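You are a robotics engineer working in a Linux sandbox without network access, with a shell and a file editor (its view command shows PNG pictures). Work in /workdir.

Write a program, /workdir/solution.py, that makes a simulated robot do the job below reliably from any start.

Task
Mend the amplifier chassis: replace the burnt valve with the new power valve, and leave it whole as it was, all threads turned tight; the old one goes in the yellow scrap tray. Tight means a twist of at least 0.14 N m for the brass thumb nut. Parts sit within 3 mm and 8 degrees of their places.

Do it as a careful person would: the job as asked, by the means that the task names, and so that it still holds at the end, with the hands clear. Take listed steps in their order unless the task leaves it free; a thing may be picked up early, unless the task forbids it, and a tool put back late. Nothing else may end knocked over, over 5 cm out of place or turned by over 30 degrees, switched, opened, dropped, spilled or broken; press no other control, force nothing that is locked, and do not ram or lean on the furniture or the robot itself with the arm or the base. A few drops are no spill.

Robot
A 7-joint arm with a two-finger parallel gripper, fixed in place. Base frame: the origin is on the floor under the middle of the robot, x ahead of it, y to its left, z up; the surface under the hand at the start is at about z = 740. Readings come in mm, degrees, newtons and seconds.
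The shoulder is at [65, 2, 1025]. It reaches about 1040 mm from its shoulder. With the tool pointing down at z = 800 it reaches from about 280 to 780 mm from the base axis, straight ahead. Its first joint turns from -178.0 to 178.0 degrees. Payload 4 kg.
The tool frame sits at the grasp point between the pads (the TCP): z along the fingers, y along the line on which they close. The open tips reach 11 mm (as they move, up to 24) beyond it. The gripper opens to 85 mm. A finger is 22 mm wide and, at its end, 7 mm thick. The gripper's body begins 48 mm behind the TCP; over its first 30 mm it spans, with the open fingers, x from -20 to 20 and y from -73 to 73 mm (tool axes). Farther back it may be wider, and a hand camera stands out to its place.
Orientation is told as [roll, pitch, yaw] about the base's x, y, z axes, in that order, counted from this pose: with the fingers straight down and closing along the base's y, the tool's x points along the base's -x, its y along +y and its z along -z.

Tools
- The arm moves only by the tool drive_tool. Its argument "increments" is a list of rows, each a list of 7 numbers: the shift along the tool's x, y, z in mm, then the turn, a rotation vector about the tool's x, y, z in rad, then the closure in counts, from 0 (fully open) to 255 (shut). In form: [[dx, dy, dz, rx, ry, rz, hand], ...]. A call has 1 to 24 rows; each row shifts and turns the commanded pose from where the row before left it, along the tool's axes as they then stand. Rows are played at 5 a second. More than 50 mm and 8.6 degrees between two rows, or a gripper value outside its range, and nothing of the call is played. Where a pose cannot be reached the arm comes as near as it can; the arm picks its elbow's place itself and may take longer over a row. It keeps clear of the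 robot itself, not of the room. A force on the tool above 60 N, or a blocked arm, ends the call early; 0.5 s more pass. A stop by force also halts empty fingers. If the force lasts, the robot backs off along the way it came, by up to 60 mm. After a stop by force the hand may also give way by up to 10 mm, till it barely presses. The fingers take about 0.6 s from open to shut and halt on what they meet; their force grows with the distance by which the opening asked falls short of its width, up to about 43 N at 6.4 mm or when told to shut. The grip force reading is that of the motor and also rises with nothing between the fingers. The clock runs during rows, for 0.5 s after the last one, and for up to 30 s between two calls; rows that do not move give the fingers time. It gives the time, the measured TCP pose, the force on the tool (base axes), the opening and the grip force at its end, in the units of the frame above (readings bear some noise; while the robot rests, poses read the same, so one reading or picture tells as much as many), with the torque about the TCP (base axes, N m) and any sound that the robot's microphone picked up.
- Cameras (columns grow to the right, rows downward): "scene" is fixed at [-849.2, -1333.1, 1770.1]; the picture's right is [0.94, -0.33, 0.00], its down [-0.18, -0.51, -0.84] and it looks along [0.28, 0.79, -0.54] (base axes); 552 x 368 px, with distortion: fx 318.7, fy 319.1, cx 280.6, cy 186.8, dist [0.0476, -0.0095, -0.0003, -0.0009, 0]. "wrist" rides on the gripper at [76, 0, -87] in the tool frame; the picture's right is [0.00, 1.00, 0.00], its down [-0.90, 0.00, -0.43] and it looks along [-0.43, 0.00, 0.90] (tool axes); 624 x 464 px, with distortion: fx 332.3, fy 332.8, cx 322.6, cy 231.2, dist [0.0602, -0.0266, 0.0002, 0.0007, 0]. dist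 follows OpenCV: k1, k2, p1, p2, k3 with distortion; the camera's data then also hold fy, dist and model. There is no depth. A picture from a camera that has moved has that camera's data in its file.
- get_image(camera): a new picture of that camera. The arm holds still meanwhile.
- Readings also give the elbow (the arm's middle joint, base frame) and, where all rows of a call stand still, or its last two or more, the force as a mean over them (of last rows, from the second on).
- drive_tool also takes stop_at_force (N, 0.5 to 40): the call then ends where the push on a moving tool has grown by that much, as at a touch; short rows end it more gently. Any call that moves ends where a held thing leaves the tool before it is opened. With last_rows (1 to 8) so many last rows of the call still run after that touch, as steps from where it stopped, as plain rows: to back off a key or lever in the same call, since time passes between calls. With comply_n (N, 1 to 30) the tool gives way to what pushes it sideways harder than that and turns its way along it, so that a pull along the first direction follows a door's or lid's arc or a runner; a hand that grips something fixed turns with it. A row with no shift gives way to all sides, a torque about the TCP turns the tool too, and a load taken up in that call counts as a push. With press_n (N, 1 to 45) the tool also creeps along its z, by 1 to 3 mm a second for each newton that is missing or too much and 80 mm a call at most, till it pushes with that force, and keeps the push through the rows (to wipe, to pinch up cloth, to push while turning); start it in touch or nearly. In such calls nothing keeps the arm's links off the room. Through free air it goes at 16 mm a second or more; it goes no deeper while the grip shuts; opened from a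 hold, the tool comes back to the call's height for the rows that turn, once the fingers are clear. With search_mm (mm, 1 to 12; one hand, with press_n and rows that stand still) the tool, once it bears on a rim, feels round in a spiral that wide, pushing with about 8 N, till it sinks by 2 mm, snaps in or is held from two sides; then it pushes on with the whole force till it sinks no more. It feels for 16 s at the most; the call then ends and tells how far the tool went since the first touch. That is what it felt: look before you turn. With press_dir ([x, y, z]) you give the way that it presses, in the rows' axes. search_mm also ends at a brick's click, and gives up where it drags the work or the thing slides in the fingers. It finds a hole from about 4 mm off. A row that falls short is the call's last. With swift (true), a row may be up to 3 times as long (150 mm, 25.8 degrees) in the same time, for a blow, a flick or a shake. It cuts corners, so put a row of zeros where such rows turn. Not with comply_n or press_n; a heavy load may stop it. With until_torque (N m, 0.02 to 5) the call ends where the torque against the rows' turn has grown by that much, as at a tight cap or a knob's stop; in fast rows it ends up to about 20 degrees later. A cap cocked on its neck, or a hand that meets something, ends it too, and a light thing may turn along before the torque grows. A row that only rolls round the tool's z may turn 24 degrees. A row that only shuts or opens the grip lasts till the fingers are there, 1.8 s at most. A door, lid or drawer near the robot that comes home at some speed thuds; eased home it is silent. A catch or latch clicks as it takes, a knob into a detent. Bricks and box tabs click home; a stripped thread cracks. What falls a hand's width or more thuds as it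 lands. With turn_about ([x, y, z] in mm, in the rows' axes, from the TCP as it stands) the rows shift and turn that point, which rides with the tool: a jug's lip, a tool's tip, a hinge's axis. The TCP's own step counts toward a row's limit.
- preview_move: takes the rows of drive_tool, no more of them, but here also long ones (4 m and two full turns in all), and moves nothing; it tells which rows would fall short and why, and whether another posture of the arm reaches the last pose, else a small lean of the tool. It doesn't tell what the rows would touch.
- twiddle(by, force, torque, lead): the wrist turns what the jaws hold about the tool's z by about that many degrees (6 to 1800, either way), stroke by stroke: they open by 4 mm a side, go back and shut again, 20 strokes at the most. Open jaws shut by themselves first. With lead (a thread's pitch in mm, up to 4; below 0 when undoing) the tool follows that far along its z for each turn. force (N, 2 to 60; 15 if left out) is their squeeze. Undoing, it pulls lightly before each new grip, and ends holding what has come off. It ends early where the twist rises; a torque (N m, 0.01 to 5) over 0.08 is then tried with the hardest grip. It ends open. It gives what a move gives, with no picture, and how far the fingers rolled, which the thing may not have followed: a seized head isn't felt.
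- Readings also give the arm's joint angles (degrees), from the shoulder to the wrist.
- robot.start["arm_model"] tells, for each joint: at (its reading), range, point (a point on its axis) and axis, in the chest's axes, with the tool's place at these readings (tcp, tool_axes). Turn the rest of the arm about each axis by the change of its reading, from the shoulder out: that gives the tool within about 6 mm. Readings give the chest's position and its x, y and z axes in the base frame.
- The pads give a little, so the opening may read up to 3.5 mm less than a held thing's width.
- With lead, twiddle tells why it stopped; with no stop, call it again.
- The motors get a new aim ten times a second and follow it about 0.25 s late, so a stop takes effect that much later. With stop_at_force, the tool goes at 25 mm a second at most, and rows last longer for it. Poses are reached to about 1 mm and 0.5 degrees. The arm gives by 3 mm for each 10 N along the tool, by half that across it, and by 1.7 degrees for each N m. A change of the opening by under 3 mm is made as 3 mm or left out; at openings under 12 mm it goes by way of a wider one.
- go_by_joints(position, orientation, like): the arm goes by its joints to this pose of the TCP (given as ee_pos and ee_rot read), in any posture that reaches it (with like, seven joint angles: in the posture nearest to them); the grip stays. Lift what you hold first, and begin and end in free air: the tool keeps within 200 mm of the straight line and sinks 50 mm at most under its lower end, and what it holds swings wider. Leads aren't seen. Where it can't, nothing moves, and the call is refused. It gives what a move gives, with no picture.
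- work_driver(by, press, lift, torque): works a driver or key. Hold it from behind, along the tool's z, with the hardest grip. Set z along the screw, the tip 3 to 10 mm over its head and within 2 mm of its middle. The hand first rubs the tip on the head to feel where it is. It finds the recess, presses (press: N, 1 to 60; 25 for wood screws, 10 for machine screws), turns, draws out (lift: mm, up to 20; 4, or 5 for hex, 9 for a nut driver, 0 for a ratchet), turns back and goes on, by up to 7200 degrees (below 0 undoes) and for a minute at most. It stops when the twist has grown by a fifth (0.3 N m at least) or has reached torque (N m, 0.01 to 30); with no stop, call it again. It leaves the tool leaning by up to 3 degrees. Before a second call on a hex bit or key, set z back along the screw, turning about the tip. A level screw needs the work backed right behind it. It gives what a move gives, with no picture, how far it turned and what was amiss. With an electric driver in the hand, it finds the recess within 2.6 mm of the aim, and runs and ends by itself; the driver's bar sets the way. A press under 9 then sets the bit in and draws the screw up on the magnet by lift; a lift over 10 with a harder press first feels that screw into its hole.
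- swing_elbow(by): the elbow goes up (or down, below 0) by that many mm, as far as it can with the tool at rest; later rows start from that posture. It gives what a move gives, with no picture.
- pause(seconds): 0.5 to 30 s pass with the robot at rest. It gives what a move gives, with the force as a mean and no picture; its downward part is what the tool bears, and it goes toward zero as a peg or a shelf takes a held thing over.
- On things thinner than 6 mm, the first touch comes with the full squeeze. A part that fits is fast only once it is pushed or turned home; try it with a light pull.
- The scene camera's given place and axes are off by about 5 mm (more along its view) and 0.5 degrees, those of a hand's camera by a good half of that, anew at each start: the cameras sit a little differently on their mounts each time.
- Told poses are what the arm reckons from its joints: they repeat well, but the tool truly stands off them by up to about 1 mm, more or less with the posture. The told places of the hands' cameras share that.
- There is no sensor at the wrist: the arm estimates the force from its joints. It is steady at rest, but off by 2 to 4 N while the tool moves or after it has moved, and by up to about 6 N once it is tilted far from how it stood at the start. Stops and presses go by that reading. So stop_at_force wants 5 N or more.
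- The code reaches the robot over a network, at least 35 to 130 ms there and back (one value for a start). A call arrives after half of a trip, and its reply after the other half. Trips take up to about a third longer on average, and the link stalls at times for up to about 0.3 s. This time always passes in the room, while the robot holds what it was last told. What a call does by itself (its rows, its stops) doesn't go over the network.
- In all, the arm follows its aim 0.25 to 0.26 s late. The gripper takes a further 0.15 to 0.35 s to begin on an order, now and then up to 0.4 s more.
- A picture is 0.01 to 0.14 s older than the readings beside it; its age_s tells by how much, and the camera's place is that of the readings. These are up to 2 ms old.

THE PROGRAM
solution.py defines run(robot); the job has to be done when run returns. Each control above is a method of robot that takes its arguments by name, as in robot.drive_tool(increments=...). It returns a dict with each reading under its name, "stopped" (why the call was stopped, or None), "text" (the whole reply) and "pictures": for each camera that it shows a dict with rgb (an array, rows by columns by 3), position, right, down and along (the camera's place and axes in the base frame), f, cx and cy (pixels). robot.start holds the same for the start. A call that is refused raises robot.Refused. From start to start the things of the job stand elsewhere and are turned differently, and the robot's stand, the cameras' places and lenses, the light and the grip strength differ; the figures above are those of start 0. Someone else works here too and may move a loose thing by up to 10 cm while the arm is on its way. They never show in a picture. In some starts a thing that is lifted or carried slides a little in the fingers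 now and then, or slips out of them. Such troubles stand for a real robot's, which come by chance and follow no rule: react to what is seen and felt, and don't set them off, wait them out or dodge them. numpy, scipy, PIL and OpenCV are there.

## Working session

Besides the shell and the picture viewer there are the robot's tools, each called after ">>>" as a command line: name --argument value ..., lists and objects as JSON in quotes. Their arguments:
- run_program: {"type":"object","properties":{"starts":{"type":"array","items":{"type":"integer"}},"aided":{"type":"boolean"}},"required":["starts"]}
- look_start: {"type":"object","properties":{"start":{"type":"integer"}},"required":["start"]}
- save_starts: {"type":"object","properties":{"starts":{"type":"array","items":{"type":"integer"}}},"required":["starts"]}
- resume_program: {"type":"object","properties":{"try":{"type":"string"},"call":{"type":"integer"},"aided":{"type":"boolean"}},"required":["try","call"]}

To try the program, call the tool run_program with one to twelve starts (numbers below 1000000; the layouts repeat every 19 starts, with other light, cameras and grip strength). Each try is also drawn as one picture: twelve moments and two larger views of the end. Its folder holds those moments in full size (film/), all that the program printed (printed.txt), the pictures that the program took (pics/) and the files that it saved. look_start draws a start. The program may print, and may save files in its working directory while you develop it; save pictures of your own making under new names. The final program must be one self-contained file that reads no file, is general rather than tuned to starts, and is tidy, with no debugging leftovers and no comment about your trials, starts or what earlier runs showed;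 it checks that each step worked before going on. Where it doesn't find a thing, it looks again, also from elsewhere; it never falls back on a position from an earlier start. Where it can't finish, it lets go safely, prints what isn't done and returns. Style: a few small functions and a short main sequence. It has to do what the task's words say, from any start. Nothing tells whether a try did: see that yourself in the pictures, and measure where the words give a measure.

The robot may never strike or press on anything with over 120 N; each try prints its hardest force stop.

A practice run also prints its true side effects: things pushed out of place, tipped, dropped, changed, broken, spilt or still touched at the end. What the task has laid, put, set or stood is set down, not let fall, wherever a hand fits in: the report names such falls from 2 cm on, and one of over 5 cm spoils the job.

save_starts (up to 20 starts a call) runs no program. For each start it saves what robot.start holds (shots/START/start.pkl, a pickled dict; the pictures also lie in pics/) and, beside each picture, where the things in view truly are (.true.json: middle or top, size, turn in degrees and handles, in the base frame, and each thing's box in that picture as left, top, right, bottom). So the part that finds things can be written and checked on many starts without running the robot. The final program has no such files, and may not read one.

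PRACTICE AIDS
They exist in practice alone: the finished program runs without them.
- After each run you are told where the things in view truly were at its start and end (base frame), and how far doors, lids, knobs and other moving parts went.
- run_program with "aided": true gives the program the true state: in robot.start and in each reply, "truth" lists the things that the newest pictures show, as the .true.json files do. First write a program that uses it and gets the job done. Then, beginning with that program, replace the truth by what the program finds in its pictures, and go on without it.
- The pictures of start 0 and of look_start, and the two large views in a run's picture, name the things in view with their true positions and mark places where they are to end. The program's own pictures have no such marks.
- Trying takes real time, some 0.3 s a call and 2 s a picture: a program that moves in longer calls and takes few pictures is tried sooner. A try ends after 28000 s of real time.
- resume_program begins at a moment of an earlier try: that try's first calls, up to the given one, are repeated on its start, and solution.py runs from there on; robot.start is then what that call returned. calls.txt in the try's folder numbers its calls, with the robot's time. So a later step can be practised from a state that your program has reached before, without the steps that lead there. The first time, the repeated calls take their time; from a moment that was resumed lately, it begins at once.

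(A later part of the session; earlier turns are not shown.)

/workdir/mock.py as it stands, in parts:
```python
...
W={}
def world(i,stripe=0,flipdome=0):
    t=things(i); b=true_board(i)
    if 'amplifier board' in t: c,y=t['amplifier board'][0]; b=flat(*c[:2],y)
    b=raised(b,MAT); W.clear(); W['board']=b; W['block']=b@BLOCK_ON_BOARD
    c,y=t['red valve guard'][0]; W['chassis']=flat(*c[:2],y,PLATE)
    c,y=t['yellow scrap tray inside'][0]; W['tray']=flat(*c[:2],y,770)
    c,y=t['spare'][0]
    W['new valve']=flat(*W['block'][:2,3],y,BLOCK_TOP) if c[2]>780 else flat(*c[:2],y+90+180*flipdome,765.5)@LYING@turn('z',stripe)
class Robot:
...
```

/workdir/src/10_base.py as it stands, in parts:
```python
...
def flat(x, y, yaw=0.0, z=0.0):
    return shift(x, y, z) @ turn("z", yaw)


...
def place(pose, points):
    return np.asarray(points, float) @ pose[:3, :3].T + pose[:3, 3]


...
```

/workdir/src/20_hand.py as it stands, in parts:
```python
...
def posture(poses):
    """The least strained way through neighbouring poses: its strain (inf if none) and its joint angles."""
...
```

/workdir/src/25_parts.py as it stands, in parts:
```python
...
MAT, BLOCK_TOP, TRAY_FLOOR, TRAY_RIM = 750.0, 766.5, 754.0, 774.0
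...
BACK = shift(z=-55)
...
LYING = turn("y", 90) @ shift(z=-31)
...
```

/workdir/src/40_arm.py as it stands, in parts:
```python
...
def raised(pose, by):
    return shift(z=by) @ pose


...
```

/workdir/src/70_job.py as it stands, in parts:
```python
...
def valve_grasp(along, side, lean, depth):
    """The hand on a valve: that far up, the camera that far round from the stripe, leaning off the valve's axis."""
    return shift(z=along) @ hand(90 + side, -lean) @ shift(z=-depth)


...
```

View /workdir/pics/a.png

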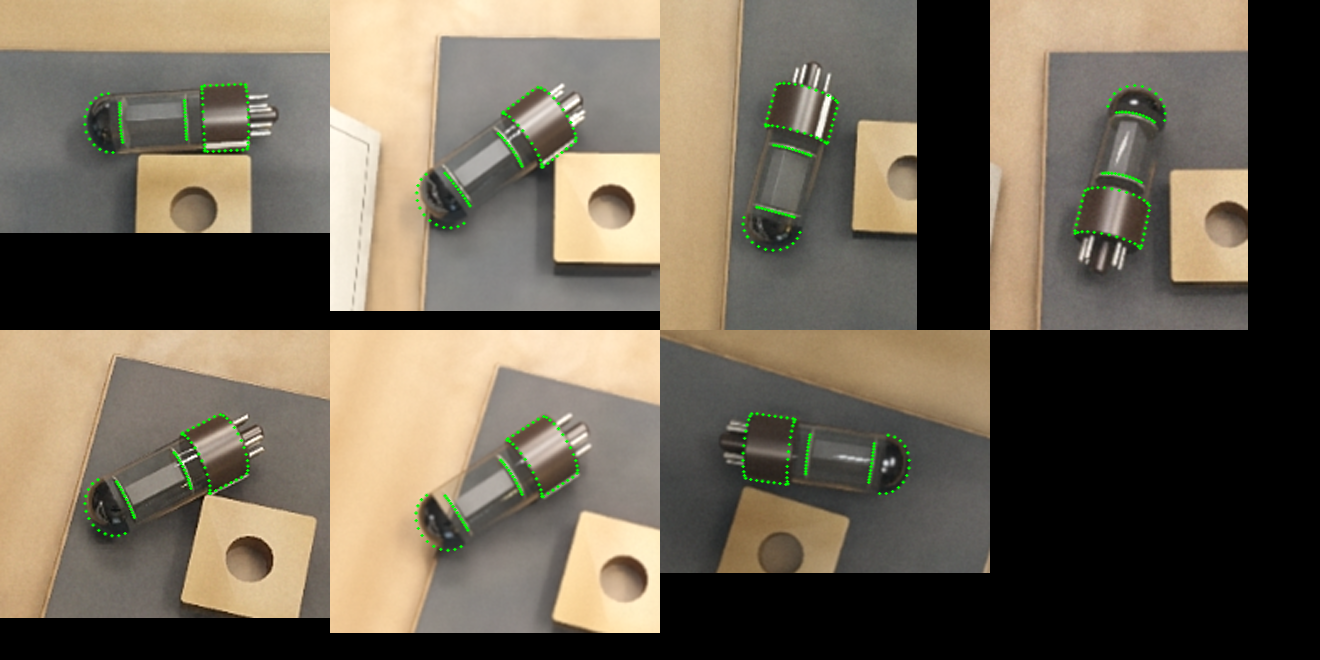

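```bash
cd /workdir && python3 - <<'EOF'
s=open('mock.py').read()
s=s.replace("flat(*c[:2],y+90+180*flipdome,765.5)@LYING","flat(*c[:2],AX.get(i,y+85+190*flipdome),765.5)@LYING")
s=s.replace("def world(","AX={1:-177,3:-5,6:120,8:-57,13:-1,16:5,17:-38}\ndef world(")
s=s.replace("    b=raised(b,MAT);","    if i==6: b=flat(*place(flat(437,469,-47),(-200,-122,0))[:2],-47)\n    b=raised(b,MAT);")
open('mock.py','w').write(s)
EOF
grep -o "board [-0-9. ]*yaw [-0-9.]*" runs/009_start*/printed.txt
cat > t19.py <<'EOF'
from mock import *
import mock
# reach of the standard lying grasp vs distance and dome direction
g=valve_grasp(50,-90,45,17)
for lean in (35,45,55):
  g=valve_grasp(50,-90,lean,17); print('lean',lean,list(range(0,181,20)))
  for d in range(400,861,50):
    print(d,[round(float(min(posture([(p:=flat(60+d,0,180+a,765.5)@LYING@g)@BACK,p])[0],99)),1) for a in range(0,181,20)])
print('standing in block: camera yaw relative to outward')
for lean in (15,25,35,45,55):
  print('lean',lean,list(range(0,181,15)))
  for d in (540,600,660,720,770,800):
    print(d,[round(float(min(posture([(p:=flat(60+d,0,-90+a,766.5)@valve_grasp(54,0,lean,15))@BACK,p,raised(p,40)])[0],99)),1) for a in range(0,181,15)])
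EOF
python3 t19.py
```

```text
runs/009_start1/printed.txt:board 254.6 519.5 0.0 yaw -0.6
runs/009_start13/printed.txt:board 305.8 -598.0 0.0 yaw -132.1
runs/009_start16/printed.txt:board 487.5 -508.5 0.0 yaw -135.0
runs/009_start17/printed.txt:board 445.0 328.3 0.0 yaw -47.3
runs/009_start3/printed.txt:board 273.9 -516.7 0.0 yaw -135.6
runs/009_start4/printed.txt:board 428.0 -455.0 0.0 yaw -179.6
runs/009_start6/printed.txt:board 210.0 543.7 0.0 yaw -47.9
runs/009_start8/printed.txt:board 579.4 325.6 0.0 yaw -45.1
lean 35 [0, 20, 40, 60, 80, 100, 120, 140, 160, 180]
400 [99.0, 99.0, 99.0, 1.9, 0.8, 0.5, 1.1, 99.0, 99.0, 99.0]
450 [99.0, 99.0, 2.0, 1.4, 0.5, 0.2, 2.0, 99.0, 99.0, 99.0]
500 [99.0, 99.0, 0.9, 1.1, 0.1, 0.3, 99.0, 99.0, 99.0, 99.0]
550 [99.0, 99.0, 0.2, 0.4, 0.0, 0.9, 99.0, 99.0, 99.0, 99.0]
600 [99.0, 1.3, 0.0, 0.0, 0.0, 99.0, 99.0, 99.0, 99.0, 99.0]
650 [1.1, 0.3, 0.0, 0.0, 0.0, 99.0, 99.0, 99.0, 99.0, 99.0]
700 [0.2, 0.0, 0.0, 0.0, 0.7, 99.0, 99.0, 99.0, 99.0, 99.0]
750 [0.0, 0.0, 0.4, 0.0, 99.0, 99.0, 99.0, 99.0, 99.0, 99.0]
800 [0.0, 0.0, 0.0, 0.0, 99.0, 99.0, 99.0, 99.0, 99.0, 99.0]
850 [0.1, 0.0, 0.0, 99.0, 99.0, 99.0, 99.0, 99.0, 99.0, 99.0]
lean 45 [0, 20, 40, 60, 80, 100, 120, 140, 160, 180]
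400 [99.0, 99.0, 99.0, 1.7, 0.5, 0.4, 0.5, 1.5, 3.8, 99.0]
450 [99.0, 99.0, 1.9, 0.9, 0.2, 0.1, 0.5, 3.0, 99.0, 99.0]
500 [99.0, 99.0, 0.8, 0.3, 0.0, 0.0, 1.3, 99.0, 99.0, 99.0]
550 [99.0, 1.8, 0.1, 0.0, 0.0, 0.1, 99.0, 99.0, 99.0, 99.0]
600 [1.4, 0.6, 0.4, 0.0, 0.0, 0.7, 99.0, 99.0, 99.0, 99.0]
650 [0.3, 0.0, 0.0, 0.0, 0.0, 99.0, 99.0, 99.0, 99.0, 99.0]
700 [0.0, 0.0, 0.0, 0.0, 0.0, 99.0, 99.0, 99.0, 99.0, 99.0]
750 [0.5, 0.0, 0.0, 0.0, 99.0, 99.0, 99.0, 99.0, 99.0, 99.0]
800 [1.2, 0.0, 0.0, 0.0, 99.0, 99.0, 99.0, 99.0, 99.0, 99.0]
850 [1.2, 0.0, 0.0, 99.0, 99.0, 99.0, 99.0, 99.0, 99.0, 99.0]
lean 55 [0, 20, 40, 60, 80, 100, 120, 140, 160, 180]
400 [99.0, 99.0, 99.0, 1.2, 0.1, 0.1, 0.4, 0.7, 1.6, 3.3]
450 [99.0, 99.0, 2.5, 0.1, 0.0, 0.0, 0.1, 0.8, 2.7, 5.6]
500 [99.0, 1.9, 1.6, 0.0, 0.0, 0.0, 0.1, 1.9, 99.0, 99.0]
550 [1.3, 0.7, 0.0, 0.0, 0.0, 0.0, 0.8, 99.0, 99.0, 99.0]
600 [1.0, 0.2, 0.0, 0.0, 0.0, 0.0, 99.0, 99.0, 99.0, 99.0]
650 [0.9, 0.4, 0.0, 0.0, 0.0, 3.3, 99.0, 99.0, 99.0, 99.0]
700 [1.1, 0.4, 0.0, 0.0, 0.0, 99.0, 99.0, 99.0, 99.0, 99.0]
750 [1.1, 0.1, 0.0, 0.0, 99.0, 99.0, 99.0, 99.0, 99.0, 99.0]
800 [0.7, 0.0, 0.0, 0.3, 99.0, 99.0, 99.0, 99.0, 99.0, 99.0]
850 [0.0, 0.0, 0.0, 99.0, 99.0, 99.0, 99.0, 99.0, 99.0, 99.0]
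standing in block: camera yaw relative to outward
lean 15 [0, 15, 30, 45, 60, 75, 90, 105, 120, 135, 150, 165, 180]
540 [1.0, 0.4, 0.0, 0.0, 0.0, 0.0, 0.0, 0.0, 0.0, 0.0, 0.0, 0.0, 0.0]
600 [1.3, 0.4, 0.0, 0.0, 0.0, 0.0, 0.0, 0.0, 0.0, 0.1, 0.5, 1.0, 1.3]
660 [1.7, 0.6, 0.0, 0.0, 0.0, 0.0, 0.0, 0.1, 3.7, 99.0, 99.0, 99.0, 99.0]
720 [2.3, 0.8, 0.0, 0.0, 0.0, 0.3, 99.0, 99.0, 99.0, 99.0, 99.0, 99.0, 99.0]
770 [3.7, 1.2, 0.1, 1.2, 99.0, 99.0, 99.0, 99.0, 99.0, 99.0, 99.0, 99.0, 99.0]
800 [99.0, 99.0, 99.0, 99.0, 99.0, 99.0, 99.0, 99.0, 99.0, 99.0, 99.0, 99.0, 99.0]
lean 25 [0, 15, 30, 45, 60, 75, 90, 105, 120, 135, 150, 165, 180]
540 [0.8, 0.4, 0.0, 0.0, 0.0, 0.0, 0.0, 0.0, 0.0, 0.4, 1.2, 2.0, 2.5]
600 [0.8, 0.1, 0.0, 0.0, 0.0, 0.0, 0.0, 0.0, 0.7, 99.0, 99.0, 99.0, 99.0]
660 [0.9, 0.1, 0.0, 0.0, 0.0, 0.0, 0.0, 3.5, 99.0, 99.0, 99.0, 99.0, 99.0]
720 [1.3, 0.3, 0.0, 0.0, 0.0, 0.0, 99.0, 99.0, 99.0, 99.0, 99.0, 99.0, 99.0]
770 [1.9, 0.5, 0.0, 0.0, 0.5, 99.0, 99.0, 99.0, 99.0, 99.0, 99.0, 99.0, 99.0]
800 [2.5, 0.6, 0.0, 0.4, 99.0, 99.0, 99.0, 99.0, 99.0, 99.0, 99.0, 99.0, 99.0]
lean 35 [0, 15, 30, 45, 60, 75, 90, 105, 120, 135, 150, 165, 180]
540 [1.5, 0.9, 0.1, 0.0, 0.0, 0.0, 0.0, 0.0, 0.7, 99.0, 99.0, 99.0, 99.0]
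600 [1.2, 1.2, 0.0, 0.0, 0.0, 0.0, 0.0, 0.5, 99.0, 99.0, 99.0, 99.0, 99.0]
660 [1.0, 0.4, 0.0, 0.0, 0.0, 0.0, 0.1, 99.0, 99.0, 99.0, 99.0, 99.0, 99.0]
720 [0.9, 0.3, 0.0, 0.0, 0.0, 0.0, 99.0, 99.0, 99.0, 99.0, 99.0, 99.0, 99.0]
770 [0.9, 0.0, 0.0, 0.0, 0.0, 99.0, 99.0, 99.0, 99.0, 99.0, 99.0, 99.0, 99.0]
800 [1.2, 0.0, 0.0, 0.0, 2.1, 99.0, 99.0, 99.0, 99.0, 99.0, 99.0, 99.0, 99.0]
lean 45 [0, 15, 30, 45, 60, 75, 90, 105, 120, 135, 150, 165, 180]
540 [3.3, 2.7, 1.2, 0.0, 0.0, 0.0, 0.0, 0.4, 99.0, 99.0, 99.0, 99.0, 99.0]
600 [1.5, 0.9, 0.0, 0.0, 0.0, 0.0, 0.0, 2.4, 99.0, 99.0, 99.0, 99.0, 99.0]
660 [0.8, 0.3, 0.4, 0.0, 0.0, 0.0, 0.6, 99.0, 99.0, 99.0, 99.0, 99.0, 99.0]
720 [1.1, 0.4, 0.0, 0.0, 0.0, 0.0, 99.0, 99.0, 99.0, 99.0, 99.0, 99.0, 99.0]
770 [1.2, 0.5, 0.0, 0.0, 0.0, 99.0, 99.0, 99.0, 99.0, 99.0, 99.0, 99.0, 99.0]
800 [1.6, 0.4, 0.0, 0.0, 0.2, 99.0, 99.0, 99.0, 99.0, 99.0, 99.0, 99.0, 99.0]
lean 55 [0, 15, 30, 45, 60, 75, 90, 105, 120, 135, 150, 165, 180]
540 [99.0, 99.0, 3.1, 0.8, 0.0, 0.0, 0.0, 1.6, 99.0, 99.0, 99.0, 99.0, 99.0]
600 [3.3, 2.6, 1.3, 0.4, 0.0, 0.0, 0.3, 99.0, 99.0, 99.0, 99.0, 99.0, 99.0]
660 [1.5, 1.1, 0.3, 0.0, 0.0, 0.0, 3.0, 99.0, 99.0, 99.0, 99.0, 99.0, 99.0]
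720 [0.8, 0.5, 0.0, 0.0, 0.0, 0.0, 99.0, 99.0, 99.0, 99.0, 99.0, 99.0, 99.0]
770 [0.8, 0.3, 0.0, 0.0, 0.0, 99.0, 99.0, 99.0, 99.0, 99.0, 99.0, 99.0, 99.0]
800 [0.8, 0.0, 0.4, 0.0, 0.0, 99.0, 99.0, 99.0, 99.0, 99.0, 99.0, 99.0, 99.0]
```

```bash
cd /workdir && ls && wc -l src/*.py
```

```text
__pycache__
build.sh
dev.py
devtail.py
dump.py
geo.py
kin.py
lib.py
m0.npy
m1.txt
m2.txt
mock.py
mont.py
pics
runs
shots
solution.py
src
start0
t1.py
t10.py
t11.py
t12.py
t13.py
t14.py
t15.py
t16.py
t17.py
t18.py
t19.py
t2.py
t3.py
t4.py
t5.py
t6.py
t7.py
t8.py
t9.py
truths.py
vm.py
x1.py
x2.py
x3.py
x4.py
x5.py
x6.py
   95 src/10_base.py
  122 src/20_hand.py
  129 src/25_parts.py
  241 src/30_view.py
  232 src/40_arm.py
  148 src/50_find.py
  108 src/60_handle.py
  280 src/70_job.py
 1355 total
```

```bash
cd /workdir && cat src/10_base.py src/20_hand.py src/25_parts.py
```

```text
"""Replace the burnt valve of the amplifier chassis and close it up again.

Lengths are in mm and angles in degrees. A pose is a 4 x 4 matrix in the base frame.
"""
from dataclasses import dataclass
from functools import lru_cache
from itertools import product

import cv2
import numpy as np
from scipy.optimize import least_squares
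from scipy.spatial.transform import Rotation


class Failed(Exception):
    """A step that could not be done."""


# ---------------------------------------------------------------- geometry

def shift(x=0.0, y=0.0, z=0.0):
    pose = np.eye(4)
    pose[:3, 3] = x, y, z
    return pose


def turn(axis, degrees):
    i, j = {"x": (1, 2), "y": (2, 0), "z": (0, 1)}[axis]
    c, s = np.cos(np.radians(degrees)), np.sin(np.radians(degrees))
    pose = np.eye(4)
    pose[i, i], pose[i, j], pose[j, i], pose[j, j] = c, -s, s, c
    return pose


def flat(x, y, yaw=0.0, z=0.0):
    return shift(x, y, z) @ turn("z", yaw)


def twist(six):
    """The pose of a shift and a rotation vector."""
    pose = shift(*six[:3])
    pose[:3, :3] = Rotation.from_rotvec(six[3:], degrees=True).as_matrix()
    return pose


inv = np.linalg.inv
norm = np.linalg.norm


def place(pose, points):
    return np.asarray(points, float) @ pose[:3, :3].T + pose[:3, 3]


def wrap(degrees):
    return (degrees + 180) % 360 - 180


def bearing(vector):
    return np.degrees(np.arctan2(vector[1], vector[0]))


def yaw_of(pose):
    return bearing(pose[:2, 0])


def facing(pose, yaw):
    """The pose, or the same turned half round, whichever has its x nearer to the yaw."""
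    return pose if abs(wrap(yaw_of(pose) - yaw)) <= 90 else pose @ turn("z", 180)


def gap(a, b):
    """Distance and angle between two poses."""
    step = inv(a) @ b
    return norm(step[:3, 3]), np.degrees(Rotation.from_matrix(step[:3, :3]).magnitude())


def between(a, b, part):
    step = inv(a) @ b
    return a @ twist(part * np.r_[step[:3, 3], Rotation.from_matrix(step[:3, :3]).as_rotvec(degrees=True)])


def circle(x, y, z, radius, count=36):
    angle = np.linspace(0, 2 * np.pi, count + 1)
    return np.c_[x + radius * np.cos(angle), y + radius * np.sin(angle), np.full(count + 1, z)]


def line(a, b, count=12):
    return np.linspace(a, b, count + 1)


def rectangle(x, y, z, length, width, count=12):
    """The four sides of a rectangle without their corners."""
    a, b, c, d = length / 2, width / 2, length / 2 - 4, width / 2 - 4
    return ([line((x - c, y + s, z), (x + c, y + s, z), count) for s in (-b, b)]
            + [line((x + s, y - d, z), (x + s, y + d, z), count) for s in (-a, a)])


# ---------------------------------------------------------------- the robot's shape and reach

DOWN = turn("y", 180)
SHOULDER = np.array([60.0, 0.0, 1025.0])
UPPER_ARM, FOREARM, HAND = 420.7, 314.4, 309.5
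JOINT_LOW = np.array([-175, -126, -175, 2, -175, -117, -175])
JOINT_HIGH = np.array([175, 126, 175, 145, 175, 117, 175])
CAMERA = shift(76, 0, -87) @ turn("y", -25.5)
OPEN = 85.3


def fingertip(opening):
    """How far the fingers reach beyond the TCP."""
    return np.sqrt(57.15 ** 2 - (opening / 2 - 5.2) ** 2) - 32.5


def finger_boxes(opening):
    """Pad, finger and links of both sides as (low, high) corners in the tool frame."""
    y, z = opening / 2, fingertip(opening)
    right = [((-11, y, z - 38), (11, y + 7.5, z)),
             ((-9, y + 6, z - 38), (9, y + 14, z - 14)),
             ((-14, y + 3, z - 52), (14, y + 16, z - 37)),
             ((-14, y + 3, z - 72), (14, y + 33, z - 44)),
             ((-20, y + 1, z - 72), (20, y + 14, z - 45))]
    return right + [((a[0], -b[1], a[2]), (b[0], -a[1], b[2])) for a, b in right]


def box_points(low, high, pitch):
    """Points all over the surface of a box."""
    axes = [np.linspace(a, b, int(np.ceil((b - a) / pitch)) + 1) for a, b in zip(low, high)]
    grid = np.stack(np.meshgrid(*axes), -1).reshape(-1, 3)
    return grid[((grid == low) | (grid == high)).any(axis=1)]


@lru_cache(maxsize=None)
def hand_points(opening):
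    """The surface of fingers, gripper body, camera and wrist in the tool frame."""
    bulk = [((-20, -68, -100), (20, 68, -48)), ((30, -32, -135), (102, 32, -76))]
    rings = [circle(0, 0, z, 40 if z > -140 else 50, 16) for z in range(-78, -370, -24)]
    return np.vstack([box_points(low, high, 6) for low, high in finger_boxes(opening)]
                     + [box_points(low, high, 16) for low, high in bulk] + rings)


def unit(vectors):
    return vectors / (norm(vectors, axis=-1, keepdims=True) + 1e-9)


def dot(a, b):
    return np.sum(a * b, axis=-1)


def joint_angles(poses, swings):
    """Joint angles [swing, pose, joint] with the elbow swung aside from upright; NaN where out of reach."""
    poses = np.asarray(poses)
    tool_y, tool_z = poses[:, :3, 1], poses[:, :3, 2]
    wrist = poses[:, :3, 3] - HAND * tool_z - SHOULDER
    far, out = norm(wrist, axis=1, keepdims=True), unit(wrist)
    along = (UPPER_ARM ** 2 - FOREARM ** 2 + far ** 2) / (2 * far)
    aside = np.sqrt(np.where(along < UPPER_ARM, UPPER_ARM ** 2 - along ** 2, np.nan))
    up = unit([0, 0, 1] - out[:, 2:] * out)
    swing = np.radians(swings)[:, None, None]
    elbow = along * out + aside * (np.cos(swing) * up + np.sin(swing) * np.cross(out, up))
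    upper, fore = unit(elbow), unit(wrist - elbow)
    axis4 = unit(np.cross(upper, fore))
    axis2, axis6 = (axis * np.where(dot(axis, axis4) < 0, -1, 1)[..., None]
                    for axis in (unit(np.cross([0, 0, 1], upper)), unit(np.cross(fore, tool_z))))
    z, y = np.array([0, 0, 1]), np.array([0, 1, 0])
    turns = ((y, axis2, z), (z, upper, axis2), (axis2, axis4, -upper), (upper, fore, axis4),
             (axis4, axis6, -fore), (fore, tool_z, axis6), (axis6, -tool_y, -tool_z))
    return np.degrees(np.stack([np.arctan2(dot(np.cross(a, b), axis), dot(a, b)) for a, b, axis in turns], -1))


def tool_pose(q):
    return (shift(*SHOULDER) @ turn("z", q[0]) @ turn("y", q[1]) @ turn("z", -q[2]) @ shift(z=UPPER_ARM)
            @ turn("y", q[3]) @ turn("z", -q[4]) @ shift(z=FOREARM)
            @ turn("y", q[5]) @ turn("z", 180 - q[6]) @ shift(z=HAND))


def posture(poses):
    """The least strained way through neighbouring poses: its strain (inf if none) and its joint angles."""
    swings = np.arange(-40, 41, 10)
    q = joint_angles(poses, swings)
    margin = np.nan_to_num(np.minimum(q - JOINT_LOW, JOINT_HIGH - q)).min(axis=1)
    jump = np.nan_to_num(np.abs(np.diff(q, axis=1, prepend=q[:, :1]))).max(axis=(1, 2))
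    strain = (np.abs(swings) / 25 + np.sum(np.clip(1 - margin / 30, 0, 1) ** 2, axis=1) * 4
              + np.clip(1 - np.nan_to_num(np.abs(q[..., 5])).min(axis=1) / 20, 0, 1) * 2)
    strain[(margin.min(axis=1) < 6) | (jump > 50)] = np.inf
    return strain.min(), q[np.argmin(strain)]


def steps_between(a, b, length=25, angle=8):
    far, turned = gap(a, b)
    count = max(1, int(np.ceil(max(far / length, turned / angle))))
    return [between(a, b, i / count) for i in range(count + 1)]


@dataclass
class Solid:
    """An upright obstacle: a rectangle around the pose, grown by a radius, up to a height."""
    pose: np.ndarray
    half: tuple
    top: float
    radius: float = 0.0

    def distance(self, points):
        aside = np.abs((points[:, :2] - self.pose[:2, 3]) @ self.pose[:2, :2]) - self.half
        aside = norm(np.maximum(aside, 0), axis=1) + np.minimum(aside.max(axis=1), 0) - self.radius
        above = points[:, 2] - self.top
        return np.where((aside > 0) & (above > 0), np.hypot(aside, above), np.maximum(aside, above))


def clearance(pose, points, solids):
    """The least distance, counted up to 40 mm, from points that ride with the pose to the solids."""
    points = place(pose, points)
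    least = 40.0
    for solid in solids:
        low = points[points[:, 2] < solid.top + least]
        if len(low):
            least = min(least, solid.distance(low).min())
    return least


# ---------------------------------------------------------------- the things of the job

MAT, BLOCK_TOP, TRAY_FLOOR, TRAY_RIM = 750.0, 766.5, 754.0, 774.0
PLATE, SOCKET_TOP, GUARD_TOP, STUD_TOP = 805.0, 810.0, 893.0, 908.0
GUARD_HEIGHT, NUT_HEIGHT = 17.0, 13.0
NUT_TOP = GUARD_TOP + NUT_HEIGHT
STUD_X, SOCKET_X = 70.0, 28.0
STUDS = {"left nut": -STUD_X, "right nut": STUD_X}
BLOCK_ON_BOARD = shift(205, 60, BLOCK_TOP - MAT)
CLEAR_HEIGHT = STUD_TOP + 25
BACK = shift(z=-55)
PITCH, THREAD, SWING, TIGHT = 1.0, 6.3, 239.0, 0.25

# Board and chassis have x to the right and y to the back; the chassis has its origin between the studs.
# Nut and guard have their origin in their top face. A valve has it under its base, z up, the stripe toward -y.
LYING = turn("y", 90) @ shift(z=-31)
PIN_HOLES = place(turn("z", 22.5), circle(0, 0, 0, 8.7, 8)[:8])
RESTING = {"guard": GUARD_HEIGHT, "nut": NUT_HEIGHT, "valve": 15.5, "tray": 20.0}
WIDTH = {"guard": 46, "nut": 21, "valve": 28.5}
POINTS = {"guard": box_points((-84, -23, -GUARD_HEIGHT), (84, 23, 0), 12),
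          "nut": np.vstack([circle(0, 0, z, 11, 12) for z in (0, -NUT_HEIGHT)]),
          "valve": np.vstack([circle(0, 0, z, r, 12) for z, r in
                              ((-14, 4), (-10, 10), (0, 15.4), (21, 15.4), (35, 14), (50, 14), (64, 14), (76, 5))])}


def is_upright(pose):
    return pose[2, 2] > 0.7


def is_mounted(pose):
    return pose[2, 3] > PLATE - 1


def board_solids(board):
    """The leaflet that leans back behind the board."""
    return [Solid(board @ shift(12, 270 + 25 * i), (225, 105), 785 + 44 * i) for i in range(6)]


def block_solids(block):
    return [Solid(block, (23, 23), BLOCK_TOP, 3)]


def chassis_solids(chassis):
    """Body, knobs, the row of transformers and cans, and the two posts."""
    boxes = [(30, (130, 70), PLATE), (-48, (105, 10), 792), (72, (125, 29), 867)]
    return ([Solid(chassis @ shift(y=y), half, top) for y, half, top in boxes]
            + [Solid(chassis @ shift(x), (0, 0), top, radius)
               for x in STUDS.values() for top, radius in ((GUARD_TOP, 5.5), (STUD_TOP, 3.5))])


def tray_solids(tray):
    return ([Solid(tray, (65, 50), TRAY_FLOOR)]
            + [Solid(tray @ shift(x=x), (2, 50), TRAY_RIM) for x in (-63, 63)]
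            + [Solid(tray @ shift(y=y), (65, 2), TRAY_RIM) for y in (-48, 48)])


def guard_solids(guard):
    return [Solid(guard, (84, 23), guard[2, 3])]


def nut_solids(nut):
    return [Solid(nut, (0, 0), nut[2, 3], 11)]


def valve_solids(valve):
    if is_upright(valve):
        return [Solid(flat(*valve[:2, 3]), (0, 0), valve[2, 3] + 76, 15.5)]
    return [Solid(flat(*place(valve, (0, 0, 31))[:2], bearing(valve[:2, 2])), (32, 0), valve[2, 3] + 16, 15.5)]


def kind_of(name):
    return name.split()[-1]


def fallen(name, pose):
    """The likely pose of a thing that has fallen onto the mat from this pose."""
    level = flat(*pose[:2, 3], yaw_of(pose), MAT + RESTING[kind_of(name)])
    return level @ LYING if kind_of(name) == "valve" else level


class Bench(dict):
    """The poses of the things, by name, as last seen or left."""
    shapes = {"board": board_solids, "block": block_solids, "tray": tray_solids, "chassis": chassis_solids,
              "guard": guard_solids, "nut": nut_solids, "valve": valve_solids}

    def solids(self, but=None):
        return [Solid(np.eye(4), (2000, 2000), MAT)] + [
            solid for name, pose in self.items() if name != but for solid in self.shapes[kind_of(name)](pose)]

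    def on_chassis(self, x, height):
        return self["chassis"] @ shift(x, 0, height - PLATE)


def nut_outline(eye):
    return [circle(0, 0, 0, 11)]


def guard_outline(eye):
    slots = [line((x + side, -12, 0), (x + side, 12, 0), 2) for x in range(-45, 46, 10) for side in (-2.3, 2.3)]
    return rectangle(0, 0, 0, 167.5, 45.5, 10) + slots + [circle(x, 0, 0, 3.4, 10) for x in (-STUD_X, STUD_X)]


def socket_outline(eye):
    return [circle(0, 0, 0, 3.9, 16)] + [circle(x, y, 0, 1.35, 6) for x, y, _ in PIN_HOLES]


def chassis_outline(eye):
    return rectangle(0, 30, 0, 260, 140, 20) + [circle(-14, 72, 58, 15.4, 24), circle(30, 72, 52, 9.4, 16)]


def block_outline(eye):
    return rectangle(0, 0, 0, 52, 52, 8) + [circle(0, 0, 0, 10.6, 24)]


def valve_outline(eye):
    """Sides and rims of the base, the two mica discs and the dome's silhouette, for an eye in the valve's frame."""
    far = norm(eye[:2])
    x = 15.3 ** 2 / max(far, 16)
    curves = [line((x, y, 2), (x, y, 19), 6) for y in np.sqrt(15.3 ** 2 - x ** 2) * np.array([-1, 1])]
    angle = np.linspace(-1, 1, 13)[:, None]
    curves += [radius * (np.cos(angle * span) * (1, 0, 0) + np.sin(angle * span) * (0, 1, 0)) + (0, 0, z)
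               for radius, z, span in ((15.3, 0.1, 1.3), (15.3, 20.3, 1.3), (12.3, 28.5, 0.8), (12.3, 58, 0.8))]
    sight = np.array([far, 0, (eye[2] - 64.2) * 13.7 / 11.9])
    toward, near = unit(sight), 13.7 / norm(sight)
    rim = np.cos(angle * 1.57) * (-toward[2], 0, toward[0]) + np.sin(angle * 1.57) * (0, 1, 0)
    curves.append((near * toward + np.sqrt(1 - near ** 2) * rim) * (13.7, 13.7, 11.9) + (0, 0, 64.2))
    return [place(turn("z", bearing(eye)), curve) for curve in curves]
```

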